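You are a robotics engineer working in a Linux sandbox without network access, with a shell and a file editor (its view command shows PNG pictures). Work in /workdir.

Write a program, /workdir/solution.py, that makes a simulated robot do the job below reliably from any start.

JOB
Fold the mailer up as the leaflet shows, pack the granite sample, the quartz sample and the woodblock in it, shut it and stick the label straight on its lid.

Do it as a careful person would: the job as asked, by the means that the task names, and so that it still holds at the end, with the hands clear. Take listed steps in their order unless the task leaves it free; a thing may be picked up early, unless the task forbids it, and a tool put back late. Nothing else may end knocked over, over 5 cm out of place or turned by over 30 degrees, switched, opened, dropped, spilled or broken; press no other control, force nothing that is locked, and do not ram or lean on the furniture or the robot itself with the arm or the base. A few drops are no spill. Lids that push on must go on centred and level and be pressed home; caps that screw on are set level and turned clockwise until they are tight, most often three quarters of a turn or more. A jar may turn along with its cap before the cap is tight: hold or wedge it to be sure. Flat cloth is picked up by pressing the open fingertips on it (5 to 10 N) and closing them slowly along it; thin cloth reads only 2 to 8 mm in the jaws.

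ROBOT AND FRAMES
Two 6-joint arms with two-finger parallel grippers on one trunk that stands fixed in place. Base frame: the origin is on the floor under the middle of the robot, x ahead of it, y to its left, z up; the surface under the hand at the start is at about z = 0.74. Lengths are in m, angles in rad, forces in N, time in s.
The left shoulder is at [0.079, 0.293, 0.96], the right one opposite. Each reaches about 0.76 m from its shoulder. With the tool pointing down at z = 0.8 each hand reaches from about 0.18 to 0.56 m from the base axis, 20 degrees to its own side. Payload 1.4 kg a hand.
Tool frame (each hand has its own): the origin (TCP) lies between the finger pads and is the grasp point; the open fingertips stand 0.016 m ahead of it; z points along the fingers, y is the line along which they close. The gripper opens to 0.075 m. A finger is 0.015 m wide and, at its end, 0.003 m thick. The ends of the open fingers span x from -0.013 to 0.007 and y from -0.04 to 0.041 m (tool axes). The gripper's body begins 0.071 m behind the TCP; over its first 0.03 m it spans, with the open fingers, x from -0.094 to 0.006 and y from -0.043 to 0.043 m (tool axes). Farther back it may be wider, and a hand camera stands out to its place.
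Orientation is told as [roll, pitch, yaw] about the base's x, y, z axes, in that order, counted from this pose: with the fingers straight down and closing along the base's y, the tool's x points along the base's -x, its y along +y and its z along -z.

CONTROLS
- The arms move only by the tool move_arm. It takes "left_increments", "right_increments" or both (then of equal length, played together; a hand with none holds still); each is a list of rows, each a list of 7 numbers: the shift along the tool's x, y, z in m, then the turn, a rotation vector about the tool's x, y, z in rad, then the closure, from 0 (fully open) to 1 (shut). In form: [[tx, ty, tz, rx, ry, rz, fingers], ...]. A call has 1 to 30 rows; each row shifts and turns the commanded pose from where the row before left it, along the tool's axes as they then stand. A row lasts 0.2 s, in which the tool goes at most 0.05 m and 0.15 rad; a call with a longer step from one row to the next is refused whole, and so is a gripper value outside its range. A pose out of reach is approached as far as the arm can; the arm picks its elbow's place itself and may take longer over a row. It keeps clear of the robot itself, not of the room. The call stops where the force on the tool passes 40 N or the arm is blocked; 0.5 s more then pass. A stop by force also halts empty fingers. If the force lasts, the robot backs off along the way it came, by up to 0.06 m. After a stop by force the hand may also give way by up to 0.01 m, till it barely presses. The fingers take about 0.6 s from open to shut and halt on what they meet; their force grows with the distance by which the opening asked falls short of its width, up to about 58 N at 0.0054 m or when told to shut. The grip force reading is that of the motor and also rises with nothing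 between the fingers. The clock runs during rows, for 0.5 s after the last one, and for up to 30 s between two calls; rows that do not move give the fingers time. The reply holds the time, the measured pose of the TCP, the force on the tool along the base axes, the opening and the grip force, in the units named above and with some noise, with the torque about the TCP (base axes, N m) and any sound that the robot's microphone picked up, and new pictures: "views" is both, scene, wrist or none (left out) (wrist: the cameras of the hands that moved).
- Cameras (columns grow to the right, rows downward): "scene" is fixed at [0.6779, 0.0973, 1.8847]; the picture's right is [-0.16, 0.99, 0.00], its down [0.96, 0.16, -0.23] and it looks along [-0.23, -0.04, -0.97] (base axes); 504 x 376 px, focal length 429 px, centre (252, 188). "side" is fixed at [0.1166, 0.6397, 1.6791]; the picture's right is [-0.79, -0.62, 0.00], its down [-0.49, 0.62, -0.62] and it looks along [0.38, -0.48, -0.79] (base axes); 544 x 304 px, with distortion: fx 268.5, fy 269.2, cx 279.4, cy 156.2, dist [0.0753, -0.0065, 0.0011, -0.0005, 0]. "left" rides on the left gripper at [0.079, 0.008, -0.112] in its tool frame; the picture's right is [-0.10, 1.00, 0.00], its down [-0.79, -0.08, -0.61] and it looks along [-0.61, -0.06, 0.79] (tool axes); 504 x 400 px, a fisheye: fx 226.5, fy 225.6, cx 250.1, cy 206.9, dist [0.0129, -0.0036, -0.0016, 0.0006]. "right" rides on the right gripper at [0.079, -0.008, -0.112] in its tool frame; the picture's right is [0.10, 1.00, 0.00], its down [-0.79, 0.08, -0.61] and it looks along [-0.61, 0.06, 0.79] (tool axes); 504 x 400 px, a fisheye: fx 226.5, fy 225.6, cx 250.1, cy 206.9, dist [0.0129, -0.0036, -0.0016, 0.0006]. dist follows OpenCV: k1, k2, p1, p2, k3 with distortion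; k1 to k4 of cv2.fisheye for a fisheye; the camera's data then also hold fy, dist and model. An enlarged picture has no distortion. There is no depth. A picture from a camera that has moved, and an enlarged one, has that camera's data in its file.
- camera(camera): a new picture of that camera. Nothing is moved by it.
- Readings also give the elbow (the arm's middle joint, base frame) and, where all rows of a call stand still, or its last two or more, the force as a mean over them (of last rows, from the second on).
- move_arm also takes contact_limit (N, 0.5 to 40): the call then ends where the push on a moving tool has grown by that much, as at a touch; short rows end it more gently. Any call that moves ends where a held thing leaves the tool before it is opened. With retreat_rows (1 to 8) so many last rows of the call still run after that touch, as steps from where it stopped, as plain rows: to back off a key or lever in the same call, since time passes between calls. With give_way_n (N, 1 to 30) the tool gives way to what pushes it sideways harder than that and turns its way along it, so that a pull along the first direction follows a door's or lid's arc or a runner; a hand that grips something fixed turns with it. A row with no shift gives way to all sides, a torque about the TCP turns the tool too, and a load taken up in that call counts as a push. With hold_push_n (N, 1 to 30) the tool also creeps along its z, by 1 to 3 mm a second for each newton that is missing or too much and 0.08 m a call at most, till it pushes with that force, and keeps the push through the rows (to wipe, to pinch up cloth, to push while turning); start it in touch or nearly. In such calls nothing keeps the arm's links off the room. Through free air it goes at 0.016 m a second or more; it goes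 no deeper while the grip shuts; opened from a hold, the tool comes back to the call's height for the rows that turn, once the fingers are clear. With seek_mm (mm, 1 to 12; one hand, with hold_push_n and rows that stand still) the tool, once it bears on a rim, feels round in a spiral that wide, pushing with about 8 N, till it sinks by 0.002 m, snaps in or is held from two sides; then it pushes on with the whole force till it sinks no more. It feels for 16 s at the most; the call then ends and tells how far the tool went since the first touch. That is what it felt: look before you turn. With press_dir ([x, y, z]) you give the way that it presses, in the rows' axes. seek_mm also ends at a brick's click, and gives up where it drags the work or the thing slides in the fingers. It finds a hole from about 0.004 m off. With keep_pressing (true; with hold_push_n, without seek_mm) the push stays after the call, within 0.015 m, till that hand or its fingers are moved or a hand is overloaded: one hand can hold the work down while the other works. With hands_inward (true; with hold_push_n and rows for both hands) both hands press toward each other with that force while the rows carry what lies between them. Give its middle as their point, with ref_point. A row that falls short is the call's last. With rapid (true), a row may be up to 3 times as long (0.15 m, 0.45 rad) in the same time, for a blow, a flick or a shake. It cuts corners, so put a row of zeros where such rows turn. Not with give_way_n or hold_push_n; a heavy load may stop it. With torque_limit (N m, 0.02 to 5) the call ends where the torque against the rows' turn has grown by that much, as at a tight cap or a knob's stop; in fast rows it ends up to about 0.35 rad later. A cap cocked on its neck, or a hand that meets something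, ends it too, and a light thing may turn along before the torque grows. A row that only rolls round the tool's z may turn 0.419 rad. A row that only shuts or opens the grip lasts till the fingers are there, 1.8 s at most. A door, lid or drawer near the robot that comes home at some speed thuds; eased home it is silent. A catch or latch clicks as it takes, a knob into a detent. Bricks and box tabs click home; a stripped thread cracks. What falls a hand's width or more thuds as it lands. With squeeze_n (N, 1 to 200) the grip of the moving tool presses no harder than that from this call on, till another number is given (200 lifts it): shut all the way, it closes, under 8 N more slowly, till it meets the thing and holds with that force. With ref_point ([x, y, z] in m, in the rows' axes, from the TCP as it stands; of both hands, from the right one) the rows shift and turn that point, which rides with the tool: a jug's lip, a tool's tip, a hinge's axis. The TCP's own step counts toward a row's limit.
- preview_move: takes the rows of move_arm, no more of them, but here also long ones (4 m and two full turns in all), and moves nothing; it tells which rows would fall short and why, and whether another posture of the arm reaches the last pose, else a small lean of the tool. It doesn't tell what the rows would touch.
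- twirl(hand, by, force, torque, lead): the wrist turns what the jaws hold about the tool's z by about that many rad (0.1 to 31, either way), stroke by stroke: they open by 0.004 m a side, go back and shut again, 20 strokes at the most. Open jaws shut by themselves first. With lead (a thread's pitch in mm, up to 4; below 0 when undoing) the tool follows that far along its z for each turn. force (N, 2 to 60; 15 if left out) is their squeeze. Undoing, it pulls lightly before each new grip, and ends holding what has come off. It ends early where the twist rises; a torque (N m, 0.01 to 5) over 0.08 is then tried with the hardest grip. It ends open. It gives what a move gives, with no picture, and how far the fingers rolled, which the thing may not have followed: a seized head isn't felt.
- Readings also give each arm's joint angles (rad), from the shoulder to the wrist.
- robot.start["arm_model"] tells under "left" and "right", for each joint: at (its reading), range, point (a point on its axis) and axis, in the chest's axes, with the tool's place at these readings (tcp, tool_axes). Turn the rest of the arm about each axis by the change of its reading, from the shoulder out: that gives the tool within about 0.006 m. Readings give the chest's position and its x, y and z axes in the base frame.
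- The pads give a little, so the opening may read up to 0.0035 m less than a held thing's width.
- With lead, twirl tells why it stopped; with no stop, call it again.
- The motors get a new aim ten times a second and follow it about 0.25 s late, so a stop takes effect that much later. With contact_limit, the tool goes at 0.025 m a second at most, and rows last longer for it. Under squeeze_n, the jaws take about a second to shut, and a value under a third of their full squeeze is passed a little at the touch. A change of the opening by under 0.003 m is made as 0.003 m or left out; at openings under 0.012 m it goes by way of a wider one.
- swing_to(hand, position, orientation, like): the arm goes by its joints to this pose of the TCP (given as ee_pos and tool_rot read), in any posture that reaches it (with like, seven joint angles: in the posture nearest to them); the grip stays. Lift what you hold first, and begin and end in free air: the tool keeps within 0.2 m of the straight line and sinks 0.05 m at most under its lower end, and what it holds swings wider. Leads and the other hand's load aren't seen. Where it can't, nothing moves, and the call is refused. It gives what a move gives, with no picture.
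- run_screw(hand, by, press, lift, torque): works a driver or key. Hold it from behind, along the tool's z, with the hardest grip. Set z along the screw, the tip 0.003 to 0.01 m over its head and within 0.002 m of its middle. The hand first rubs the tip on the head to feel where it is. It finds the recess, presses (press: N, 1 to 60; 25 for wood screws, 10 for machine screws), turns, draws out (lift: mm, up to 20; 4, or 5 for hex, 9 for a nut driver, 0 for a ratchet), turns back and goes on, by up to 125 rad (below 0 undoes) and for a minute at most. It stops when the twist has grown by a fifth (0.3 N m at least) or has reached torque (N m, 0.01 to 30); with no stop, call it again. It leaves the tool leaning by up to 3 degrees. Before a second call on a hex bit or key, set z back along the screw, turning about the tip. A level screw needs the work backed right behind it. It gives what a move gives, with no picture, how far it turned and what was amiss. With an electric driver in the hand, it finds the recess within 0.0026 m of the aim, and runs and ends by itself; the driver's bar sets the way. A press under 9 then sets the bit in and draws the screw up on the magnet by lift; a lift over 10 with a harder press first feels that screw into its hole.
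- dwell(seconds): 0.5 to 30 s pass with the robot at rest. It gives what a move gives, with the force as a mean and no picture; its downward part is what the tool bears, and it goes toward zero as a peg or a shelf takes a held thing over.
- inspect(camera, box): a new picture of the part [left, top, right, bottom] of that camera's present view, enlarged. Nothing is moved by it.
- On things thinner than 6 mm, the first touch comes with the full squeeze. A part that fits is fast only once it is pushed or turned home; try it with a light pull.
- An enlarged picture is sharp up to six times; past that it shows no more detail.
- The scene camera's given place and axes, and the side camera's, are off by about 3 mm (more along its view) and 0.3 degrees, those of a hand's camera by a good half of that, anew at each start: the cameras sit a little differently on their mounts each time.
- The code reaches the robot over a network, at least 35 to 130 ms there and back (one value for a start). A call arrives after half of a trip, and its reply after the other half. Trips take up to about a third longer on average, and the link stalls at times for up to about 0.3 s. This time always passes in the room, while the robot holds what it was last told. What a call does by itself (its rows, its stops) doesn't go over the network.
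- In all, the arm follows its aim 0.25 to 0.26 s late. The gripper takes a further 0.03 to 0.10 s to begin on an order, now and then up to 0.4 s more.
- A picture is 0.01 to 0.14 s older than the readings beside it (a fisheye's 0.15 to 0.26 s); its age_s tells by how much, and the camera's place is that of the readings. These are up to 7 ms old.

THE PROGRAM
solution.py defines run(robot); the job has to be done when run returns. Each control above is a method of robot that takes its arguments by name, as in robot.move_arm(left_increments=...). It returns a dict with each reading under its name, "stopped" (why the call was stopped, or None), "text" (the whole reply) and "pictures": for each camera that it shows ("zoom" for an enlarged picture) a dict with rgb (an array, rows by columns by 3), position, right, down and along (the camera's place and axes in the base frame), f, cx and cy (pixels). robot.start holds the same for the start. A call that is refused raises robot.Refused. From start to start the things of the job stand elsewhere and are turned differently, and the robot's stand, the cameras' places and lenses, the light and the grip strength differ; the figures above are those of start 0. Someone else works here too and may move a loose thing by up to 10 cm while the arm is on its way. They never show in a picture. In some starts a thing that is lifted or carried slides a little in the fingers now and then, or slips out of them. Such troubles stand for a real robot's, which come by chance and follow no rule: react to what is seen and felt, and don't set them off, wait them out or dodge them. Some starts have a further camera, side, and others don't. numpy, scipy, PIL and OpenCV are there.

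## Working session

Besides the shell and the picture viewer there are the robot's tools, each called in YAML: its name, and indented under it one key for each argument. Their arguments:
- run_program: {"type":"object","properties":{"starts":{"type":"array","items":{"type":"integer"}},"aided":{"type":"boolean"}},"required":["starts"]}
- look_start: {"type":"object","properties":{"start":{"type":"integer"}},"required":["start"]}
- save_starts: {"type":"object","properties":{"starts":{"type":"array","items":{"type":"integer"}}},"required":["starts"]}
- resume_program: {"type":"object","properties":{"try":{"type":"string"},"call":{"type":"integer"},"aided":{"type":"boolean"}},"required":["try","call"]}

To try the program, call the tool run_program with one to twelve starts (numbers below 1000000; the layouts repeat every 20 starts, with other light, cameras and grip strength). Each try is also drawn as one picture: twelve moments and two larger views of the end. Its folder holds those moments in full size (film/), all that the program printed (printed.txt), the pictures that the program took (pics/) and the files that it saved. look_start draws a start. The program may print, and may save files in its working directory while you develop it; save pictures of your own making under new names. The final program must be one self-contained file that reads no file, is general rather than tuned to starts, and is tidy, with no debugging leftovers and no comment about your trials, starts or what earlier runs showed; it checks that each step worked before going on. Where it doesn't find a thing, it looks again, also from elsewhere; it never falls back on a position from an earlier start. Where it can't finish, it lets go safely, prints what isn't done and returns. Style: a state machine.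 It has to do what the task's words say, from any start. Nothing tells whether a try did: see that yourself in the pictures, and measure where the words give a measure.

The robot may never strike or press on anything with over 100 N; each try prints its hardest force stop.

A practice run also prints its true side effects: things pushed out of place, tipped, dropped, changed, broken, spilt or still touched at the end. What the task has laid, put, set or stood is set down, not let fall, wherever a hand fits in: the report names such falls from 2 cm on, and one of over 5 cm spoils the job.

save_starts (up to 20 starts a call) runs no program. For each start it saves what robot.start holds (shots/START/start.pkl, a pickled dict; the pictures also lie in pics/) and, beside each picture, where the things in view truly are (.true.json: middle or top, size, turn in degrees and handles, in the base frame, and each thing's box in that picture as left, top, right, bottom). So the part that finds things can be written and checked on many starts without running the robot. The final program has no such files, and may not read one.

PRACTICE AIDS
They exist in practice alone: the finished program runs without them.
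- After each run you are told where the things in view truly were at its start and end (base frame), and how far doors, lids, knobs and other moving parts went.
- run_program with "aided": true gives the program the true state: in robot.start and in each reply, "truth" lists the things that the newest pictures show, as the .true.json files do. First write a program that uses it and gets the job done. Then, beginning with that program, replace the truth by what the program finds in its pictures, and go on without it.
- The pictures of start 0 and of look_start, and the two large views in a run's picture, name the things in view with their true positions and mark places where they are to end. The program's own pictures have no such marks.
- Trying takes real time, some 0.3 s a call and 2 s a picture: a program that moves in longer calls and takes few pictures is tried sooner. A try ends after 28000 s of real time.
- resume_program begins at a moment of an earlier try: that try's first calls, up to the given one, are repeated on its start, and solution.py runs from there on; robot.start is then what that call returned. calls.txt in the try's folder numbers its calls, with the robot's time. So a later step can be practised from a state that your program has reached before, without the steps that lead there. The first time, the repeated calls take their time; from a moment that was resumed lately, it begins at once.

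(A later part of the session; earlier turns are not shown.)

```bash
cd /workdir && cat src/h_fold.py
```

```text
FRONT_HOLD = (-52, 28, -26)


class Folding(Arranging):
    """The states that make a tray of the blank."""

    def hold(self, u, v, push, pose):
        """The helper presses the floor down with its shut fingertips."""
        z = CARD + 6 * cos_sin(pose[1])[1]
        self.work(helper=land(u, v, z, push, over=self.aim_of(OTHER[self.hand])[2], tool=pose, gap=0, pad=0))
        self.note("hold")

    def pry(self, flap, inward, onward, top, pose=None, spin=0.0):
        """Lifts a flat panel's edge by the friction of an open finger's pad, far enough for a crease to keep some.

        With `spin` the hand, held as `pose`, turns along by that share of the panel's angle."""
        reach, outside = flap.length, flap.at(0, flap.length + 11)
        way = [dict(at=(*outside[:2], 14)), dict(at=(*outside[:2], -1), pace=4), dict(push=(0, 0, -4), rows=2),
               dict(at=flap.at(0, reach + 5, 1.5), push=(0, 0, -2), rows=2),
               dict(at=flap.at(0, reach, 1.5), push=flap.push(0, 4, -2), rows=3),
               dict(push=flap.push(0, inward, -2), rows=3)]
        for a in sweep(0, top, 3)[1:]:
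            way.append(dict(at=flap.at(a, reach - 6 * spin * (a / top) ** 2) - (0, 0, 1.5),
                            push=flap.push(a, inward, onward * min(1, 0.3 + a / 13))))
            if spin:
                way[-1]["tool"] = rot(EX, -math.radians(spin * a)) @ tool(*pose)
        self.work(way, rest=2)
        self.note("pried")
        self.work([dict(push=(0, 0, 0), rows=2), dict(at=flap.at(top, reach + 14), rows=2)], rest=2)

    def catch(self, flap, angle, poses, depth, need, inward, top=50, gap=26):
        """Takes a free edge onto the pad of an open finger, `depth` above its tip, and lifts it from `angle` to `top`.

        The hand goes from the first of its two poses toward the second; `need` is the push that the crease takes."""
        reach, under = flap.length, hand_up(poses[0]) * depth
        edge, beside = flap.at(angle, reach), flap.at(0, reach + 9)
        gaps = self.arms[self.hand].aim["gap"] / MM, gap
        way = [dict(at=(*beside[:2], max(edge[2] - under[2], 0) + 22)), dict(at=(*beside[:2], edge[2] - under[2]), pace=4),
               dict(at=edge - under, tool=poses[0], push=flap.push(angle, min(inward, 2), 0), pace=5), dict(rows=2)]
        for a in sweep(angle, max(angle, top), 5)[1:]:
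            share = min(1, (a - angle) / 15)
            way.append(dict(at=flap.at(a, reach) - under, push=flap.push(a, max(min(inward, 2), share * inward), share * need),
                            tool=blend(a, (30, 90), poses), gap=np.interp(a, (20, 60), gaps)))
        self.work(way)
        self.note("caught")

    def lay_over(self, flap, poses, radius, need, last, gap=26):
        """Pushes a caught panel over to `last` with the fingertip, and lets it come back."""
        self.work([dict(at=flap.at(a, radius, 1.5), push=flap.push(a, 0, 1.2 * need), tool=blend(a, (30, 90), poses), gap=gap)
                   for a in sweep(60, last, 9)], rest=2)
        self.note("folded")
        self.let_back(flap, radius, last)

    def let_back(self, flap, radius, angle):
        way = [dict(at=flap.at(a, radius, 1.5), push=(0, 0, 0), gap=np.interp(a, (80, 120), (45, 26))) for a in sweep(angle, 70, 16)]
        self.work(way + [dict(at=(*flap.at(70, radius)[:2], flap.length + 32))], rest=2)

    def front_overhangs(self):
        return self.mailer.at(80, -122, 0)[0] < self.edge - 0.003

    def start_front(self):
        """The front wall is too stiff to be pried up. Its ear is not, and lets a pad slide in as far as the wall's corner."""
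        ear, spot = "right front ear", (10, -5)
        self.hand, self.in_work = "right", ("front", ear)
        if self.front_overhangs() or self.angle("front") > 25:
            return "front_wall"
        self.work([dict(at=(166, -80, 100), tool=(-18, 8, 8), pad=-1, gap=40)], [dict(at=(*spot, 100), tool=FRONT_HOLD, gap=0, pad=0)])
        self.work([dict(at=(166, -80, 50))], [dict(at=(*spot, 40))], rest=2)
        self.observe(self.hand)
        if self.angle("front") > 6:
            self.work([dict(at=(166, -80, 100))])
            return "front_wall"
        self.hold(*spot, 19, FRONT_HOLD)
        for push in (4, 5):
            if self.angle(ear) < 8:
                self.pry(Flap((99.8, -80, 1.5), (1, 0, 0), 55.2), push, 0.9, 36)
                self.observe(self.hand, {ear: (12, 0, 25)})
        self.require(ear, 7)
        self.work([dict(at=(160, -100, 70)), dict(at=(124, -133, 45), tool=(106, 2, -26), pad=1, gap=70)], rest=2)
        self.observe(self.hand, {ear: self.angle(ear)})
        self.work([dict(at=(124, -129, 14)), dict(at=(124, -129, -1), pace=4), dict(push=(0, 0, -2), rows=2), dict(push=(0, 0, -0.5))],
                  [dict(push=(1.5, -3, -19))], rest=1)
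        z = self.place_of(self.hand)[2]
        self.work([dict(at=(124, -118, z), push=(0, 2.5, 0), pace=3), dict(rows=2)]
                  + [dict(at=(u, -118, z + 0.5), push=(-0.6 * n, n, 0.35 * n), pace=4) for u, n in ((116, 3), (108, 4.2), (100, 5.5))], rest=2)
        self.note("zipped")
        wall, under = Flap((self.place_of(self.hand)[0], -59, 1.5), (0, -1, 0), 63), hand_up((92, 2, -26)) * 6
        self.work([dict(at=wall.at(a, 63) - under, push=wall.push(a, 4.5, min(3.5, a / 4)) - (2, 0, 0), rows=1 + (a < 8))
                   for a in sweep(7, 42, 5)], rest=1)
        self.note("lifted")
        self.work([dict(at=wall.at(20, 63) - under, push=(0, 0, 0), rows=4), dict(at=wall.at(20, 76) - under, rows=2),
                   dict(at=(80, -133, 40), tool=(92, 2, -19), gap=75)], [dict(rows=4)] + self.lift_off("left", 40), rest=2)
        self.observe(self.hand, {"front": (15, 0), ear: self.angle(ear)})
        self.require("front", 5)
        return "front_wall"

    def front_wall(self):
        """The front wall is taken from below, bent well over and held there, so that it stands by itself.

        Its ears jam against the side panels on the way; it is pushed harder until they give."""
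        def finger(a, force, radius=49):
            return dict(at=wall.at(a, radius, 1.5), push=wall.push(a, 0, force), tool=blend(a, (30, 90), poses), gap=26)

        def braced(force):
            return [dict(push=(0, -0.7 * force, -19), rows=2)]

        wall, poses, spot = Flap((80, -59, 1.5), (0, -1, 0), 63), [(92, 2, -19), (90, 35, -18)], (37, 30)
        self.hand, self.in_work = "right", ("front",)
        if self.aim_of("right")[2] > 60:
            self.work([dict(at=(80, -133, 100), tool=poses[0], pad=1, gap=75)], [dict(at=(*spot, 100), tool=FRONT_HOLD, gap=0, pad=0)])
            self.work([dict(at=(80, -133, 40 + self.angle("front") / 2))], [dict(at=(*spot, 40))], rest=2)
            self.observe(self.hand)
        self.hold(*spot, 19, FRONT_HOLD)
        aim, force = 96, 4.5
        depth = 15 if self.front_overhangs() else min(15, wall.at(self.angle("front"), 63)[2] - 3)
        self.work(helper=braced(force))
        self.catch(wall, self.angle("front"), poses, depth, 3.5, 4.1)
        self.work([finger(a, force) for a in sweep(60, aim, 9)], rest=2)
        for _ in range(12):
            _, v, z = self.place_of(self.hand) - wall.crease
            reached = math.degrees(math.atan2(z, -v))
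            if reached > 122:
                break
            aim, force = reached + 10, np.clip(force + 0.15 * (aim - reached), 4.5, 10)
            self.work([dict(finger(aim, force), rows=2)], braced(force), rest=2)
            self.note("forced %.1f" % force)
        self.work([finger(a, 7.5, 52) for a in sweep(132, 148, 6)], braced(2), rest=2)
        self.rig.wait(15)
        self.note("folded")
        self.let_back(wall, 52, 148)
        self.observe(self.hand, {"front": (88, 55, 15), "right front ear": (-8, 10)})
        self.work(helper=self.lift_off("left"))
        self.require("front", 72)
        return "ears"

    def ears(self):
        """Folds the two ears of one side."""
        self.hand = "right" if self.mailer.angles["right back ear"] < 65 else "left"
        self.work([dict(at=(150, -70, 100), tool=(-30, 25, 10), gap=0, pad=0)],
                  [dict(at=(-60, 25, 110), tool=(-95, 38, 0), gap=0, pad=0)], rest=2)
        self.observe(self.hand, {"front": self.angle("front")})
        self.hold(-60, 25, 18, (-95, 38, 0))
        for part, fold in (("front ear", self.front_ear), ("back ear", self.back_ear)):
            self.in_work = (f"{self.hand} {part}",)
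            if self.angle(part) < 65:
                fold()
                self.require(*self.in_work, 65)
        self.work(self.lift_off(self.hand), self.lift_off(OTHER[self.hand]))
        return "ears" if self.hand == "right" else "sides"

    def front_ear(self):
        """The shut fingertips swing the ear round, low down so that the soft wall is hardly pushed."""
        name, wall = self.hand + " front ear", Flap((99.8, -59, 1.5), (0, -1, 0), 63)
        angle = self.mailer.angles["front"]
        flap = Flap(wall.at(angle, 17), (1, 0, 0), 55, wall.along(angle + 90))

        def finger(a, behind=3.5):
            return dict(at=flap.at(a, 42, behind), tool=blend(a, (0, 156), [(-62, 20, 12), (58, 20, 24)]))

        first = finger(0, 21)
        way = [dict(first, at=first["at"] + (0, 0, 70)), first]
        self.work(way + [dict(finger(a), push=flap.push(a, 0, 1.3)) for a in sweep(0, 156, 12)], rest=3)
        self.note("ear folded")
        way = [dict(finger(a), push=(0, 0, 0)) for a in sweep(156, 65, 24)]
        self.work(way + [dict(at=finger(65)["at"] + (10, 0, 75))], rest=2)
        self.observe(self.hand, {name: (82, 30), "front": angle})

    def back_ear(self):
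        name, flap = self.hand + " back ear", Flap((99.8, 85, 1.5), (1, 0, 0), 55.2)
        self.work([dict(at=(166, 85, 90), tool=(-15, 17, 8), pad=-1, gap=50), dict(at=(166, 85, 50))], rest=2)
        self.observe(self.hand)
        for inward in (4, 6):
            if self.angle(name) < 7:
                self.pry(flap, inward, 0.9, 42)
                self.observe(self.hand, {name: (16, 0)})
        self.require(name, 7)
        poses = [(0, 27, 20), (0, 27, 8)]
        self.catch(flap, self.angle(name), poses, min(15, flap.at(self.angle(name), 55)[2] - 3), 0.9, 2.5)
        self.lay_over(flap, poses, 44, 0.9, 158)
        self.observe(self.hand, {name: (84, 16)})

    def sides(self):
        """Bends one side half way up."""
        self.hand = "right" if self.mailer.angles["right outer"] < 28 else "left"
        self.in_work = outer, top = self.hand + " outer", self.hand + " top"
        flap, pose = Flap((103.3, 0, 1.5), (1, 0, 0), 131.2), (-18, 8, 8)

        def bend():
            return self.angle("top") + self.angle("inner")

        def edge():
            return self.side_point(self.angle("outer"), bend(), 68) - flap.crease

        self.work([dict(at=(245, 0, 140), tool=pose, pad=-1, gap=70)], [dict(at=(-50, 8, 140), tool=(-35, 20, -8), gap=0, pad=0)])
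        self.work([dict(at=(245, 0, 50 + edge()[2]))], rest=2)
        self.observe(self.hand)
        self.hold(-50, 8, 16, (-35, 20, -8))
        for inward in (5, 6):
            if edge()[2] < 6:
                self.pry(flap, inward, 0.75, 42, pose, 0.8)
                self.observe(self.hand, {outer: 4, top: (18, 0)})
        u, _, z = edge()
        if z < 6:
            raise Trouble(f"the {self.hand} side does not come up")
        flap, poses = Flap(flap.crease, flap.out, math.hypot(u, z) - 1), [(0, 24, 25), (0, 24, 14)]
        self.catch(flap, math.degrees(math.atan2(z, u)), poses, min(28, z - 1.5), 0.7, np.interp(bend(), (8, 28), (2.2, 0.9)), gap=34)
        self.lay_over(flap, poses, flap.length - 20, 0.7, 102 + bend() / 2, gap=34)
        self.observe(self.hand, {outer: (45, 5), top: self.angle("top")})
        self.work(helper=self.lift_off(OTHER[self.hand], 140))
        self.require(outer, 28)
        return "sides" if self.hand == "right" else "to_last_place"

    @staticmethod
    def side_point(outer, bend, radius, behind=0.0, v=0.0):
        """A place on a side's inner wall, for the outer wall's angle and the bend at its top."""
        crease = Flap((103.3, v, 1.5), (1, 0, 0), 63).at(outer, 63)
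        strip = Flap(crease, (1, 0, 0), 6.9).at(outer + min(bend, 90), 6.9)
        return Flap(strip, (1, 0, 0), 61.3).at(outer + bend, radius - 6.9, behind)

    def nudge_front(self):
        """The work on the ears and sides leaves the front wall leaning out; it is held upright for a while."""
        self.hand, self.in_work = "left", ("front",)
        self.work([dict(at=(60, -92, 110), tool=(35, 20, 0), gap=0, pad=0)], [dict(at=(-50, 8, 120), tool=(-35, 20, -8), gap=0, pad=0)], rest=2)
        self.observe(self.hand, {"front": self.angle("front")})
        self.hold(-50, 8, 12, (-35, 20, -8))
        self.work([dict(at=(60, -92, 45)), dict(at=(60, -70, 45), push=(0, 1.2, 0), pace=4)], rest=2)
        self.note("nudged")
        self.rig.wait(10)
        self.work([dict(at=(60, -90, 45), push=(0, 0, 0), pace=4), dict(at=(60, -90, 110))], self.lift_off("right", 130), rest=2)
        self.observe(self.hand, {"front": 86})
        return "back_wall"

    def back_wall(self):
        """The back wall is cranked up by its ear, which may turn but not slide in the jaws, and is kept there."""
        self.hand, self.in_work = "right", ("back",)
        wall = Flap((99.8, 59, 1.5), (0, 1, 0), 63)

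        def grip(angle, force=0.0):
            tilt, splay = np.interp(angle, (0, 85), (14, 45)), np.interp(angle, (0, 25, 60, 90), (7, 12, 12, 2))
            lean = splay * cos_sin(angle)[0] / cos_sin(tilt)[0]
            pose = splay * cos_sin(angle)[1] - lean * cos_sin(tilt)[1], tilt, lean
            return dict(at=wall.at(angle, 45, -44) - 5 * hand_up(pose) + (0.75 * splay, 0, 0), tool=pose,
                        push=wall.push(angle + 44, 0, force))

        first = grip(0)
        self.work([dict(first, at=first["at"] + (0, -20, 70), gap=34, pad=0)],
                  [dict(at=(45, -15, 130), tool=(-10, 24, -26), gap=0, pad=0)], rest=2)
        self.observe(self.hand, {"right back ear": self.mailer.angles["right back ear"]})
        self.hold(45, -15, 20, (-10, 24, -26))
        self.work([dict(first, pace=12)])
        for squeeze in (2, 7, 12):
            self.work([dict(gap=0, rows=5)], rest=2, squeeze_n=squeeze)
            self.note("gripped %d" % squeeze)
            if self.arms[self.hand].squeeze > 7.5:
                break
        force, marks = 6.5, (0, 30, 55, 75, 92, 92, 92)
        for begin, end in zip(marks, marks[1:]):
            way = [grip(a, force) for a in sweep(begin, end, 5)]
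            self.work(way, [dict(push=(0, -0.7 * point["push"][1], -20)) for point in way], rest=1)
            self.note("cranked")
            lag = (way[-1]["at"] - self.place_of(self.hand)) @ wall.along(end + 134)
            if end > 90 and lag < 5:
                break
            force = min(force + 0.2 * lag, 12)
        else:
            raise Trouble("the back wall does not stand up")
        self.work([dict(push=(0, 0, -10), rows=4)], [dict(push=(0, 0, -20), rows=4)], rest=2)
        self.work([dict(rows=3)], squeeze_n=200)
        self.note("pressed")
        self.mailer = self.mailer.folded({"back": 90})
        self.work(helper=[dict(push=(0, 0, 0)), dict(at=(25, -28, 70)), dict(at=(-30, -50, 140))])
        self.note("held", ("right", "left", "side"))
        return "first_side"

    def roll(self):
        """Stands a side up and rolls its inner wall in, until the tabs sit in the floor's slots."""
        outer, top, v = self.hand + " outer", self.hand + " top", -12
        self.work([dict(at=(190, v, 150), tool=(14, 28, 0), pad=1, gap=24)], rest=2)
        self.observe(self.hand, {outer: self.mailer.angles[outer], "back": (90, 45, 22)})
        self.require("back", 80)
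        self.in_work = (outer, top, "back") if self.hand == "left" else (outer, top)
        first, bend = self.mailer.angles[outer], self.mailer.angles[top] + self.mailer.angles[self.hand + " inner"]
        beside = self.side_point(first, bend, 71, 0, v)[0] + 24
        way = [dict(at=(beside, v, 150)), dict(at=(beside, v, self.side_point(first, bend, 46)[2]))]
        way += [dict(at=self.side_point(a, bend, 52, 5, v), push=(-1, 0, 0), gap=np.interp(a, (55, 85), (24, 70)))
                for a in sweep(first, 90, 8)]
        self.work(way, rest=1)
        self.note("stood")

        def finger(b):
            at, (c, s) = self.side_point(90, b, np.interp(b, (85, 135), (49, 58)), 3, v), cos_sin(b)
            return dict(at=at, gap=min(75, np.interp(b, (125, 160), (125, 112)) - at[0]), push=(-1.6 * c, 0, -1.6 * s),
                        tool=(np.interp(b, (120, 160), (14, 0)), 28, np.interp(b, (50, 85, 115, 160), (0, -9, -9, 0))))

        self.work([finger(b) for b in sweep(bend, 172, 6)] + [dict(at=(98, v, 22), pad=0, gap=22, push=(0, 0, 0), rows=3)], rest=1)
        self.note("rolled")
        clicks = self.rig.clicks
        self.work([dict(at=(99, v, 20), gap=14, push=(0, 0, -3)), dict(rows=2), dict(at=(99, v, 17), gap=8.3, push=(0, 0, -6)),
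                   dict(at=(99, v, 14), rows=3), dict(at=(99, v, 11), push=(0, 0, -13), rows=3)], rest=2)
        self.note("pinched")
        u = self.place_of(self.hand)[0]
        self.work([dict(gap=12), dict(rows=2), dict(gap=30, push=(0, 0, 0), rows=2), dict(at=(u, -20, 88))])
        self.press_on(self.hand, (u - 2.5, -14, 70), 15, (12, 32, 0))
        self.note("seated")
        if self.rig.clicks == clicks:
            raise Trouble(f"the {self.hand} side's tabs do not click home")
        self.mailer = self.mailer.folded({outer: 90, top: 85, self.hand + " inner": 95})

    def first_side(self):
        self.hand = "left"
        self.roll()
        self.work([dict(push=(0, 0, -12))], [dict(push=(0, 0, 0), rows=2)])
        self.work(helper=[dict(gap=34, rows=3), dict(at=(-99.8, -30, 150))])
        self.note("released", ("right", "side"))
        return "second_side"

    def second_side(self):
        self.hand = "right"
        self.roll()
        self.work(self.lift_off("right"), self.lift_off("left"), rest=2)
        return "pack"
```

```bash
cd /workdir && cat src/i_pack.py src/j_lid.py src/k_label.py src/l_run.py dev.py
```

```text
class Packing(Folding):
    """The states that put the samples into the tray."""

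    def pick(self, hand, block):
        """Takes a block up from the table. Returns the hand's tilt and how high above the table its tips were."""
        arm, boxes = self.arms[hand], self.in_the_way(block, self.mailer)
        self.hover(hand, block, 0.045, tool(*self.grasp_for(block, boxes)[1:]), OPEN)
        block = self.sight_block(hand, block)
        _, heading, tilt = self.grasp_for(block, boxes)
        miss = arm.tip - arm.aim["at"]
        self.rig.go({hand: [dict(at=np.r_[block[:2], TABLE + 0.04] - miss, tool=tool(heading, tilt)),
                            dict(at=np.r_[block[:2], TABLE + 0.008] - miss, pace=0.008), dict(rows=1),
                            dict(gap=0.03, rows=4)]}, rest=2, squeeze_n=200)
        self.note("gripped")
        if not 0.035 < arm.width < 0.044:
            raise Trouble("the sample is not in the jaws")
        return tilt, (arm.tip[2] - TABLE) / MM

    def stow(self, berth, tilt, height):
        """Sets the held block down on the tray's floor."""
        arm, lean = self.arms[self.hand], -7 * np.sign(berth)
        weight = (0, 0, 1.0)
        self.rig.go({self.hand: [dict(at=np.r_[arm.tip[:2], TABLE + 0.1], pace=0.02, push=EZ)]}, carrying=True)
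        self.work([dict(at=(215, -20, 100), tool=(0, tilt, 0), push=weight, pace=22),
                   dict(at=(berth, -8, 100), tool=(0, tilt, lean), pace=22)], rest=2, carrying=True)
        self.observe(self.hand)
        self.work([dict(at=(berth, 2, 45), pace=15)], rest=2, carrying=True)
        spot = np.array([berth, 2, CARD + height]) - (self.place_of(self.hand) - self.aim_of(self.hand)) * (1, 1, 0)
        self.work([dict(at=spot, pace=6), dict(push=(0, 0, -2), rows=2)], rest=1, carrying=True)
        self.note("set down")
        if arm.width < 0.012:
            raise Trouble("the sample has slipped out of the jaws")
        self.work([dict(gap=47, push=(0, 0, 0), rows=2), dict(rows=2), dict(at=(*spot[:2], 30), pace=10), dict(at=(berth, -10, 110)), dict(at=(190, -40, 130))])
        self.note("stowed")

    def look_in_tray(self):
        """Counts the samples in the tray, and keeps the berths that are most free for those that are still outside."""
        self.hand = "right"
        self.work([dict(at=(150, -50, 130), tool=(85, 12, 0), gap=0, pad=0), dict(at=(-35, -15, 115))], rest=2)
        view, (u, v) = self.rig.look(self.hand), np.meshgrid(np.arange(-92, 93), np.arange(-52, 53))
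        self.work([dict(at=(150, -50, 130))])
        tops = self.mailer.p + np.stack([u * MM, v * MM, np.full(u.shape, CARD * MM + BLOCK[2])], -1) @ self.mailer.R.T
        covered = view.read(view.tone, view.project(tops)) < 0.96
        self.note("covered %.2f" % (covered.sum() / 2880))
        if covered.sum() * MM ** 2 < (len(BERTHS) - len(self.blocks) - 0.65) * BLOCK[0] * BLOCK[1]:
            raise Trouble("a sample is neither on the table nor in the tray")
        self.berths = sorted(sorted(BERTHS, key=lambda berth: covered[np.abs(u - berth) < 26].sum())[:len(self.blocks)])

    def pack(self):
        """Packs one sample, the one that is easiest to take."""
        if self.berths:
            self.take_stock()
        if len(self.blocks) < len(self.berths) or not self.blocks:
            self.look_in_tray()
        if not self.blocks:
            return "wings"
        merits = [self.grasp_for(block, self.in_the_way(block, self.mailer))[0] for block in self.blocks]
        block = self.blocks[np.argmax(merits)]
        self.hand = self.hand_for(block)
        if max(merits) < 0.003:
            _, block, goal = max(map(self.better_place, self.blocks), key=merit_of)
            if goal is None:
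                raise Trouble("there is no room to take a sample")
            self.drag(block, goal)
            return "pack"
        berth = self.berths[0 if self.hand == "left" else -1]
        self.stow(berth * -SIDE[self.hand], *self.pick(self.hand, block))
        self.berths.remove(berth)
        self.blocks = self.others(block)
        return "pack"


class Closing(Packing):
    """The states that bend the lid's flaps and shut it."""

    def steady(self):
        """The helper presses on the top of its side wall, leaning well away from the lid."""
        self.work(helper=[dict(at=(-103, -25, 120), tool=(-10, 36, -28), gap=0, pad=0)], rest=2)
        self.observe(OTHER[self.hand])
        self.press_on(OTHER[self.hand], (-101, -25, 69), 16, (-10, 36, -28))
        self.note("hold")

    def wing(self):
        """The shut fingertips come from the side and swing the wing round until it nearly meets the lid."""
        def finger(a, behind=3.0, force=1.7):
            flap = Flap((92, 59 - 6 * cos_sin(a)[0] * bool(force), 120), (1, 0, 0), 54.5, (0, -1, 0))
            return dict(at=flap.at(a, 41, behind + np.interp(a, (0, 70), (5, 0))), push=flap.push(a, 0, force),
                        tool=blend(a, (0, 60, 110, 165), [(0, 4, 60), (0, 12, 58), (0, 40, 45), (0, 58, 20)]))

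        first = finger(0, 22, 0)
        self.work([dict(first, at=first["at"] + (45, -30, 10), gap=0, pad=0), dict(at=first["at"] + (45, 0, 0)), first])
        for begin, end in ((0, 45), (54, 99), (108, 162)):
            self.work([finger(a) for a in sweep(begin, end, 9)], rest=1)
            self.note("wing")
        self.rig.wait(8)
        self.work([finger(a, force=0) for a in sweep(162, 75, 22)] + [dict(at=(140, -10, 130))], rest=2)
        self.note("wing bent", (self.hand, "side"))
        self.mailer = self.mailer.folded({self.hand + " wing": 90})

    def wings(self):
        for self.hand in ("left", "right"):
            self.steady()
            self.wing()
            if self.hand == "left":
                self.work(helper=self.lift_off("right", 120))
        return "tuck"

    @staticmethod
    def tuck_flap(lid, u=0.0):
        """The tuck flap for a lid shut by so many degrees; its angle counts from upright."""
        crease = Flap((u, 59, 64.5), (0, 0, 1), 114.4, (0, -1, 0)).at(lid, 114.4)
        return Flap(crease, (0, 0, 1), 57.6, (0, -1, 0))

    def tuck(self):
        """The tuck flap is taken by its corner and cranked over."""
        self.hand = "right"

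        def grip(angle, out=0.0, force=0.0):
            lid = np.interp(angle, (0, 40, 105), (0, 0, -27))
            pose = rot(EY, -math.radians(lid + angle)) @ tool(90, 48)
            at = self.tuck_flap(lid, 46).at(lid + angle, 32) - out * rot(EZ, math.pi / 2) @ pose[:, 2]
            return dict(at=at, tool=pose, push=(0, force * (1.2 - lid / 20), 0))

        self.work([dict(at=(170, 20, 200), tool=(60, 45, 0)), dict(grip(0, 60), gap=70, pad=0), dict(grip(0), pace=15), dict(gap=0, rows=4)],
                  rest=2, squeeze_n=200)
        self.note("gripped", (self.hand, "side"))
        for begin, end in ((0, 78), (84, 105)):
            self.work([grip(a, force=1) for a in sweep(begin, end, 6)], rest=1)
            self.note("cranked", (self.hand, "side"))
        self.work([grip(a) for a in sweep(105, 52, 8)] + [dict(gap=30, rows=3), grip(52, 60)], rest=1)
        self.note("tuck bent", (self.hand, "side"))
        self.observe(self.hand, {"lid": -3, "tuck": (50, 5)})
        self.require("tuck", 25)
        return "shut"

    def shut(self):
        """One fingertip keeps the tuck flap bent in while the other draws the lid down, and then presses it home."""
        self.hand = "right"
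        cover = Flap((40, 59, 64.5), (0, 0, 1), 114.4, (0, -1, 0))

        def jaws(lid, tuck, spare=0.0, closing=0.0):
            flap, swing = self.tuck_flap(lid, 40), np.interp(lid, (5, 60), (-4, 28))
            radius = np.interp(lid, (10, 50, 70), (45, 42, 32))
            depth, aside = radius * np.array(cos_sin(180 + swing - lid - tuck))
            gap = aside + max(depth, 0) * math.tan(math.radians(max(lid - swing, 0))) + 3
            push = flap.push(lid + tuck, 0, np.interp(tuck, (50, 95), (0, 2.6))) + cover.push(lid, 0, closing)
            return dict(at=flap.at(lid + tuck, radius, 1.5) + (0, 0, 3), tool=rot(EY, -math.radians(swing)) @ tool(90, 42),
                        gap=min(gap + spare, 75), pad=1, push=push, rows=3)

        lid, tuck = self.mailer.angles["lid"], self.mailer.angles["tuck"]
        first = jaws(lid, tuck, 26)
        self.work([dict(at=(130, -10, 235), tool=(70, 45, 0)), dict(first, at=first["at"] + (0, 0, 25))],
                  self.lift_off("left", 100) + [dict(at=(-170, -30, 130))], rest=1)
        self.note("over", (self.hand, "side"))
        self.work([first, jaws(lid + 3, 70, 22, -0.5), jaws(lid + 5, 85, 20, -0.7), jaws(lid + 5, 100, 18, -0.7), jaws(lid + 5, 114, 16, -0.3)], rest=1)
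        self.note("pushed", (self.hand, "side"))
        closing = 2.6
        for lid in (lid + 9, 17, 26, 35, 44, 52, 59, 65, 70):
            self.work([jaws(lid, np.interp(lid, (35, 52, 62, 72), (109, 113, 113, 108)), 0, closing)], rest=1)
            self.note("pushed %d %.1f" % (lid, closing), (self.hand, "side") if lid in (35, 59, 70) else None)
            closing = np.clip(closing + 0.09 * (self.aim_of(self.hand) - self.place_of(self.hand)) @ cover.along(lid + 70), 1, 6)
        self.work([dict(at=cover.at(75, 88, 4.5), tool=rot(EY, -0.2) @ tool(90, 40), pad=-1, gap=44, push=(0, -1, -3), rows=3),
                   dict(at=cover.at(81, 93, 4.5), tool=(90, 36, 0), gap=50, rows=3)], rest=1)
        self.note("opened", (self.hand, "side"))
        self.work([dict(at=cover.at(90, 95, 3), pace=5, push=(0, 0, -4)), dict(push=(0, 0, -8), rows=2)], rest=2)
        self.note("pressed", (self.hand, "side"))
        self.work(self.lift_off("right", 130) + [dict(at=(130, -50, 130), tool=(60, 25, 0))], rest=2)
        self.mailer = self.mailer.folded({"tuck": 88})
        self.observe(self.hand, {"lid": (91, 65)})
        self.note("shut", ("side", "scene"))
        self.require("lid", 84)
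        return "take_label"


LABEL_BERTH = 22
PINCHED = 14


def pincers(heading, pitch, spin):
    """The tool pointing so many degrees below level, jaws one above the other, and turned by `spin` in their plane."""
    return tool(heading, 90 - pitch) @ rot(EZ, -math.pi / 2) @ rot(EY, math.radians(spin))


class Labelling(Closing):
    """The states that take the label and stick it on."""

    def label_grip(self, label):
        """The pitch at the feeder, the spin and the pitch over the lid that leave the arm most room."""
        arm, ahead = self.arms["right"], ahead_of(label)
        edge = np.r_[label[:2], LABEL_LEVEL] - 0.04 * ahead
        boxes = [Box((0.6, 0, 0), (1, 2, 0.2), TABLE - 0.2), feeder_boxes(label + 0.012 * ahead)[0]]

        def room(places, heading, spin):
            return max((min(0.02, *(arm.leeway(dict(at=at, tool=pincers(heading, pitch, spin), pad=1, gap=0.02), boxes)
                                    for at in places)) - 2e-4 * pitch, pitch) for pitch in range(25, 61, 5))

        options = []
        for spin in range(-30, 31, 10):
            taking = room([edge + 0.014 * (ahead - EZ), edge - 0.012 * (ahead + EZ), edge + 0.05 * EZ], math.degrees(label[2]), spin)
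            laying = room([self.mailer.at(LABEL_BERTH, v, z) for v, z in ((-10, 115), (-25, 68), (-55, 72))],
                          math.degrees(self.mailer.yaw) + 90, spin)
            options.append((min(taking[0], laying[0]) + 0.3 * (taking[0] + laying[0]) - 1e-4 * abs(spin), taking[1], spin, laying[1]))
        return max(options)[1:]

    def take_label(self):
        self.hand = "right"
        self.take_stock()
        arm, label = self.arms["right"], fit_label(self.look_over(np.r_[self.label[:2], LABEL_LEVEL], 0.11)[1], self.label)[0]
        pitch, self.spin, self.pitch = self.label_grip(label)
        ahead = ahead_of(label)
        edge = np.r_[label[:2], LABEL_LEVEL] - 0.04 * ahead
        below = PINCHED * math.tan(math.radians(pitch)) + 2
        pose = pincers(math.degrees(label[2]), pitch, self.spin)

        def place(depth, height):
            return edge + (depth * ahead + height * EZ) * MM

        gap = min((below + 12) / cos_sin(pitch)[0], 70)
        self.rig.go({"right": [dict(at=place(-30, 50), tool=pose, gap=gap * MM, pad=1)]}, rest=2)
        seen, clearness = fit_label(self.rig.look("right"), label)
        self.note("label seen %s %.2f" % ((seen - label) * (1000, 1000, 57.3), clearness), ("label",))
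        if clearness < 0.3 or np.linalg.norm(seen[:2] - label[:2]) > 0.015:
            raise Trouble("the label is no longer where it was")
        self.rig.go({"right": [dict(at=place(-12, 30)), dict(at=place(-12, -below), pace=0.012)]}, rest=2)
        self.note("before %s %s %s" % (pitch, self.spin, self.pitch), ("right", "label"))
        edge -= arm.tip - arm.aim["at"]
        self.rig.go({"right": [dict(at=place(PINCHED, -below), pace=0.005)]}, rest=2)
        self.note("under", ("right", "label"))
        self.rig.go({"right": [dict(at=place(PINCHED - 1, 0), gap=0.0, rows=8)]}, rest=3, squeeze_n=200)
        self.note("pinched", ("right", "label"))
        self.rig.go({"right": [dict(at=place(PINCHED + 2, 20), pace=0.005)]}, rest=1)
        self.note("peeling", ("right", "label"))
        self.rig.go({"right": [dict(at=place(PINCHED + 14, 50), pace=0.006), dict(at=place(PINCHED + 14, 85), pace=0.01)]}, rest=2)
        self.note("peeled", ("right", "label"))
        return "lay_label"

    def sight_label(self, v, z):
        """The label as the scene camera finds it on or over the lid: u, v and turn in the mailer's frame."""
        expected = self.mailer.at(LABEL_BERTH, v, z)
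        heading = self.mailer.yaw + math.pi / 2
        seen, clearness = fit_label(self.rig.overview(expected, 0.13), np.r_[expected[:2], heading], expected[2])
        place = *((seen - self.mailer.p)[:2] @ self.mailer.R[:2, :2] / MM), math.degrees(seen[2] - heading)
        self.note("label sighted %s %.2f" % (np.array(place), clearness), ("scene",))
        if clearness < 0.3:
            raise Trouble("the label is not at the lid")
        return place

    def lay_label(self):
        self.hand = "right"
        free, pose = 80 - PINCHED, pincers(0, self.pitch, self.spin)

        def tips(angle, above=0.0):
            c, s = cos_sin(angle)
            return np.array([LABEL_BERTH, 42 - free * c, 66 + free * s + above])

        self.work([dict(at=tips(self.pitch, 50), tool=pose, pace=15), dict(at=tips(self.pitch, 15), pace=10)], rest=2)
        self.observe("right")
        self.sight_label(*(tips(self.pitch, 15)[1:] + (42, 81)) / 2)
        miss = self.place_of("right") - self.aim_of("right")
        self.work([dict(at=tips(self.pitch, 0) - miss, pace=4), dict(at=tips(self.pitch - 12) - miss, pace=4)], rest=2)
        self.note("touched", ("right", "side"))
        self.work([dict(at=tips(a) - miss) for a in sweep(self.pitch - 12, 5, 3)], rest=2)
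        self.note("laid", ("right", "side", "scene"))
        self.work(helper=[dict(at=(-40, 25, 130), tool=(-78, 31, -18), gap=0, pad=0)])
        self.press_on("left", (LABEL_BERTH, 24, 68), 6, (-78, 31, -18))
        self.note("held", ("right", "left", "side"))
        self.work([dict(gap=8, rows=3)], rest=1)
        self.note("opened", ("right", "side"))
        self.work([dict(at=tips(5) - miss + (0, -30, 0), pace=4)], rest=1)
        self.note("withdrawn", ("right", "side"))
        self.work([dict(at=(90, -60, 130))], self.lift_off("left", 100), rest=1)
        return "rub"

    def rub(self):
        """The label is rubbed down in three strokes, from the end that already sticks."""
        self.hand, pose = "right", (20, 38, 0)
        self.work([dict(at=(70, -10, 120), tool=pose, gap=0, pad=0)], [dict(at=(-72, 0, 100), tool=(-30, 30, -25))])
        self.press_on("left", (-72, 0, 67), 16, (-30, 30, -25))
        for u in LABEL_BERTH + np.array([0, 19, -17]):
            self.press_on("right", (u, 42, 69), 3, pose)
            u, v, z = self.aim_of("right")
            self.work([dict(push=(0, -1.5, -3)), dict(at=(u, v - 97, z - 1), pace=7)], [dict(push=(0, 2.5, -16))], rest=1)
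            self.note("rubbed")
            self.work(self.lift_off("right", 88), [dict(push=(0, 0, -16))])
        self.park(*SIDE)
        return "check"

    def check(self):
        self.observe(expect={"lid": (91, 65)})
        self.require("lid", 80)
        u, v, turn = self.sight_label(0, 66)
        self.note("end", ("side", "scene"))
        if abs(turn) > 8 or math.hypot(u - LABEL_BERTH, v) > 18:
            raise Trouble("the label does not sit straight in its place")


ATTEMPTS = 3
FALL_BACK = {"calibrate": "survey", "clear": "plan", "to_middle": "plan", "front_wall": "start_front",
             "first_side": "back_wall", "lay_label": "take_label"}


class Job(Labelling):
    """The state machine. Each state is a method that returns the next one's name, or raises Trouble."""

    def run(self, state="survey"):
        failures = Counter()
        while state:
            try:
                state = self.step(state)
            except Trouble as trouble:
                failures[state] += 1
                print(f"{state}: {trouble}")
                self.recover()
                if failures[state] == ATTEMPTS:
                    print(f"Not done: the job stops at the step {state}.")
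                    return
                state = FALL_BACK.get(state, state)

    def step(self, state):
        following = getattr(self, state)()
        self.in_work = self.doubtful = ()
        return following

    def recover(self):
        """Lets go, takes the hands away and looks at what has become of the mailer."""
        for _ in range(ATTEMPTS):
            try:
                self.rig.move({hand: [dict(push=NO_PUSH, gap=max(arm.aim["gap"], min(arm.width + 0.015, OPEN)), rows=4)]
                               for hand, arm in self.arms.items()}, squeeze_n=200)
                self.rig.move({hand: [dict(at=np.r_[arm.tip[:2], max(arm.tip[2], TABLE + 0.14)], pace=0.012)]
                               for hand, arm in self.arms.items()})
                self.park(*SIDE)
                self.doubtful = self.in_work
                if self.mailer:
                    self.observe()
                if self.station and self.angle("back") < 10 and misplacement(self.mailer, self.station) > 2:
                    self.place(self.station)
                return
            except Trouble as trouble:
                print(f"letting go: {trouble}")


def run(robot):
    Job(robot).run()


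import base64, zlib, pickle, time, traceback
np.set_printoptions(precision=1, suppress=True, linewidth=200)
LOG = open("log.txt", "w"); TRACE = open("trace.pkl", "wb")
def log(*a): print(*a, file=LOG, flush=True)
SHORT = {"front": "front wall", "back": "back wall", "lid": "lid", "tuck": "tuck flap"}
for _s in SIDE:
    SHORT.update({_s + " front ear": _s + " front ear", _s + " back ear": _s + " back ear", _s + " outer": _s + " outer wall",
                  _s + " top": _s + " wall top", _s + " inner": _s + " inner wall", _s + " wing": _s + " lid wing"})
LAYOUTS = [(0.404, 0.047), (0.349, 0.118), (0.415, 0.061), (0.454, -0.037), (0.474, -0.094), (0.36, 0.131), (0.49, -0.028), (0.469, 0.162), (0.34, 0.088), (0.451, 0.098), (0.453, 0.157), (0.448, 0.02), (0.426, 0.05), (0.451, 0.333), (0.472, 0.073), (0.497, 0.134), (0.352, 0.002), (0.449, 0.017), (0.455, 0.194), (0.417, 0.177)]
def abbr(n): return "".join(w[0] for w in n.split()) if " " in n else n[:4]


class Tap:
    """Counts calls and keeps the truth."""
    def __init__(s, robot, n=0):
        s.r, s.n, s.start, s.Refused, s.truth, s.t = robot, n, robot.start, robot.Refused, {}, robot.start.get("t", 0)
        s.keep(robot.start); s.job = None
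        if "left" not in (s.start.get("pictures") or {}):
            dummy = dict(rgb=np.zeros((4, 4, 3), np.uint8), position=[0, 0, 0], right=[1, 0, 0], down=[0, 1, 0], along=[0, 0, 1], f=1, cx=1, cy=1)
            s.start = {**s.start, "pictures": {"left": dummy, "right": dummy}}
    def keep(s, r):
        if r.get("truth"): s.truth = {e["name"]: e for e in r["truth"]}
        s.t = r.get("t", s.t)
    def __getattr__(s, name):
        def call(**k):
            s.n += 1
            r = getattr(s.r, name)(**k); s.keep(r)
            rec = {q: v for q, v in r.items() if q not in ("pictures",)}
            rec.update(n=s.n, call=name, opts={q: v for q, v in k.items() if "incr" not in q}, cams=list(r.get("pictures") or []))
            j = s.job
            if j and j.mailer: rec.update(mailer=(j.mailer.p, j.mailer.R, dict(j.mailer.angles)), hand=j.hand, scene_error=j.rig.scene_error,
                arms={h: dict(offsets=a.offsets, mount=a.mount, shift=a.shift, camera=a.camera, q=a.true_angles - a.offsets, aim=a.aim) for h, a in j.arms.items()})
            pickle.dump(rec, TRACE); TRACE.flush()
            if name not in ("camera", "inspect"):
                for l in r["text"].split("\n"):
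                    if not l.startswith(("t:", "left_", "right_", "chest")) and "joints allow" not in l and "stops so far" not in l and l.strip(): log("   TEXT #%d" % s.n, l[:200])
            return r
        return call


class Dev(Job):
    def __init__(s, robot):
        s.tap = Tap(robot); super().__init__(s.tap); s.tap.job = s
    def true_angles(s):
        return {n: s.tap.truth["mailer " + t]["now"] for n, t in SHORT.items() if "mailer " + t in s.tap.truth}
    def true_pose(s):
        m = s.tap.truth.get("mailer")
        if not m or s.mailer is None: return ""
        return "pose err %s %.1f tilt %s" % ((s.mailer.at(0, 0, 1.5) - m["centre"]) @ s.mailer.R * 1000, math.degrees(wrap(s.mailer.yaw - math.radians(m["yaw"]))), m.get("tilt"))
    def hands(s, only_helper=False):
        out = ""
        for h in (s.hand, OTHER[s.hand]):
            a = s.arms[h]
            if (h == s.hand and not only_helper) or np.any(a.aim["push"]):
                out += " %s %s d%s F%s w%.1f/%.0f" % (h[0], np.round(s.aim_of(h)).astype(int), np.round(s.place_of(h) - s.aim_of(h)).astype(int), np.round(a.push @ s.mailer.R * (-SIDE[s.hand], 1, 1)).astype(int), a.width * 1000, a.reading.get(h + '_finger_force', 0))
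        return out
    def note(s, tag, cams=None):
        if "dry" in s.tap.start: return
        if tag in ("hold", "slid"): return log(tag + s.hands(True))
        angles, pose, first = {}, "", s.tap.n + 1
        for c in cams or (s.hand,):
            if c in SIDE: s.rig.look(c)
            elif c in s.cams or c == "label":
                p, size = (s.arms["right"].tip, 0.08) if c == "label" else (s.mailer.at(0, 20, 40), 0.2) if s.mailer.angles["lid"] < 80 else (s.mailer.at(10, 0, 66), 0.09)
                if c == "label": c = "side" if "side" in s.cams else "scene"
                pic = Picture(s.cams[c]); u, v = pic.project(p); k = size * pic.f[0] / np.linalg.norm(p - pic.position); H, W = pic.rgb.shape[:2]
                s.tap.inspect(camera=c, box=[int(max(0, u - k * W / H)), int(max(0, v - k)), int(min(W, u + k * W / H)), int(min(H, v + k))])
            angles.update(s.true_angles()); pose = s.true_pose() or pose
            e = s.tap.truth.get("label")
            if e and hasattr(s, "spin"): angles = {}; pose = "label %s yaw %.1f tilt %s size %s" % ((e["centre"] - s.mailer.p) @ s.mailer.R * 1000, e["yaw"] - math.degrees(s.mailer.yaw), e["tilt"], e["size"])
        log("%s #%d t%.0f" % (tag, first, s.tap.t) + s.hands(), "|", " ".join("%s=%.0f" % (abbr(n), a) for n, a in angles.items() if abs(a) > 1 or abs(s.mailer.angles[n]) > 1), "|", pose)
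    def observe(s, hand=None, expect=None, *a, **k):
        if "dry" in s.tap.start:
            s.mailer = s.mailer.folded({n: float(np.ravel(a)[0]) for n, a in (expect or {}).items()}); return 200
        n = super().observe(hand, expect, *a, **k); t = s.true_angles()
        log("  look #%d %s n=%d" % (s.tap.n, hand, n), " ".join("%s %.0f/%s" % (abbr(m), s.mailer.angles[m], "%.0f" % t[m] if m in t else "?") for m in NAMES[1:] if m in (expect or {}) or abs(t.get(m, s.mailer.angles[m]) - s.mailer.angles[m]) > 3), s.true_pose())
        if CHEAT: s.mailer = s.mailer.folded(t)
        return n
    def true_blocks(s):
        return [np.r_[e["centre"][:2], math.radians(e["yaw"] + 90)] for n, e in s.tap.truth.items() if n.endswith("sample") or n == "woodblock"]
    def take_stock(s):
        super().take_stock(); tb = s.true_blocks(); e = s.tap.truth.get("label")
        err = lambda b, t: "%.0f,%.0f,%.0f" % (*(b[:2] - t[:2]) * 1000, (math.degrees(b[2] - t[2]) + 90) % 180 - 90)
        log("  stock #%d" % s.tap.n, [("%.3f,%.3f" % tuple(b[:2]), err(b, min(tb, key=lambda t: np.linalg.norm(t[:2] - b[:2]))) if tb else "") for b in s.blocks],
            e and err(s.label, np.r_[e["centre"][:2], math.radians(e["yaw"] + 90)]), s.true_pose())
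    def drag(s, b, g):
        log("  drag %.3f,%.3f -> %.3f,%.3f" % (*b[:2], *g[:2])); super().drag(b, g)
    def stroke(s, g, *a):
        m = s.mailer; super().stroke(g, *a)
        log("  stroke (%.3f %.3f %.0f) -> (%.3f %.3f %.0f) miss %s %.1f" % (*m.p[:2], math.degrees(m.yaw), *g.p[:2], math.degrees(g.yaw), (s.mailer.p - g.p)[:2] * 1000, math.degrees(wrap(s.mailer.yaw - g.yaw))))
    def save(s, state):
        keep = pack_up({k: v for k, v in s.__dict__.items() if k not in ("tap", "rig", "arms", "cams", "zone")})
        arms = {h: {k: v for k, v in a.__dict__.items()} for h, a in s.arms.items()}
        for a in arms.values(): a["reading"] = {k: v for k, v in a["reading"].items() if k not in ("pictures", "text", "truth")}
        cams = {c: {k: v for k, v in d.items() if k != "rgb"} | {"shape": np.shape(d["rgb"])} for c, d in s.cams.items()}
        open("state_%03d_%s.pkl" % (s.tap.n, state), "wb").write(zlib.compress(pickle.dumps(dict(state=state, n=s.tap.n, t=s.tap.t, keep=keep, arms=arms, cams=cams, scene_error=s.rig.scene_error))))
    def restore(s, d):
        s.__dict__.update(unpack(d["keep"])); s.tap.n = d["n"]; s.rig.scene_error = d["scene_error"]
        for h, a in d["arms"].items(): s.arms[h].__dict__.update(a)
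        s.cams = {c: {**v, "rgb": np.zeros(v["shape"], np.uint8) + 50} for c, v in d["cams"].items()}
        s.rig.scene = View(s.cams["scene"]); return d["state"] if d["state"] and not START else START


def pack_up(x):
    if type(x).__name__ in ("Box", "Ground", "Mailer"): return {"__class": type(x).__name__, **pack_up(x.__dict__)}
    if isinstance(x, dict): return {k: pack_up(v) for k, v in x.items()}
    if isinstance(x, list): return [pack_up(v) for v in x]
    return x.astype(np.float16) if isinstance(x, np.ndarray) and x.size > 1e4 and x.dtype == np.float32 else x
def unpack(x):
    if isinstance(x, dict) and "__class" in x:
        o = object.__new__(globals()[x["__class"]]); o.__dict__.update({k: unpack(v) for k, v in x.items() if k != "__class"}); return o
    if isinstance(x, dict): return {k: unpack(v) for k, v in x.items()}
    if isinstance(x, list): return [unpack(v) for v in x]
    return x.astype(np.float32) if isinstance(x, np.ndarray) and x.dtype == np.float16 else x


def dev_step(s, state):
    if state == STOP: return None
    s.visits = getattr(s, "visits", 0) + 1
    if s.visits > 60: return None
    log("== %s #%d t%.0f" % (state, s.tap.n, s.tap.t))
    try: state = Job.step(s, state)
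    except Trouble as e:
        log("TROUBLE %s" % e); s.note("failed", ("left", "right", "side"))
        if not RETRY: return None
        raise
    s.tap.dwell(seconds=0.5); s.save(state); return state
Dev.step = dev_step


def run(robot):
    job = Dev(robot); state = "survey"
    if "scene" in (robot.start.get("pictures") or {}) and robot.start.get("t", 0) == 0:
        m = job.tap.truth.get("mailer"); job.layout = m and int(np.argmin(np.linalg.norm(np.array(LAYOUTS) - m["centre"][:2], axis=1)))
        job.cams = {c: d for c, d in robot.start["pictures"].items() if c in ("scene", "side")}
    else:
        saved = [pickle.loads(zlib.decompress(base64.b64decode(b))) for b in SAVED]
        key = lambda r: np.r_[r["left_ee_pos"], r["right_ee_pos"]]
        state = job.restore(min(saved, key=lambda d: np.linalg.norm(key(d["arms"]["left"]["reading"]) - key(robot.start)) if "left_ee_pos" in robot.start else 0))
    try: job.run(state)
    except Exception as e:
        log(traceback.format_exc()); print("CRASH", e)
```

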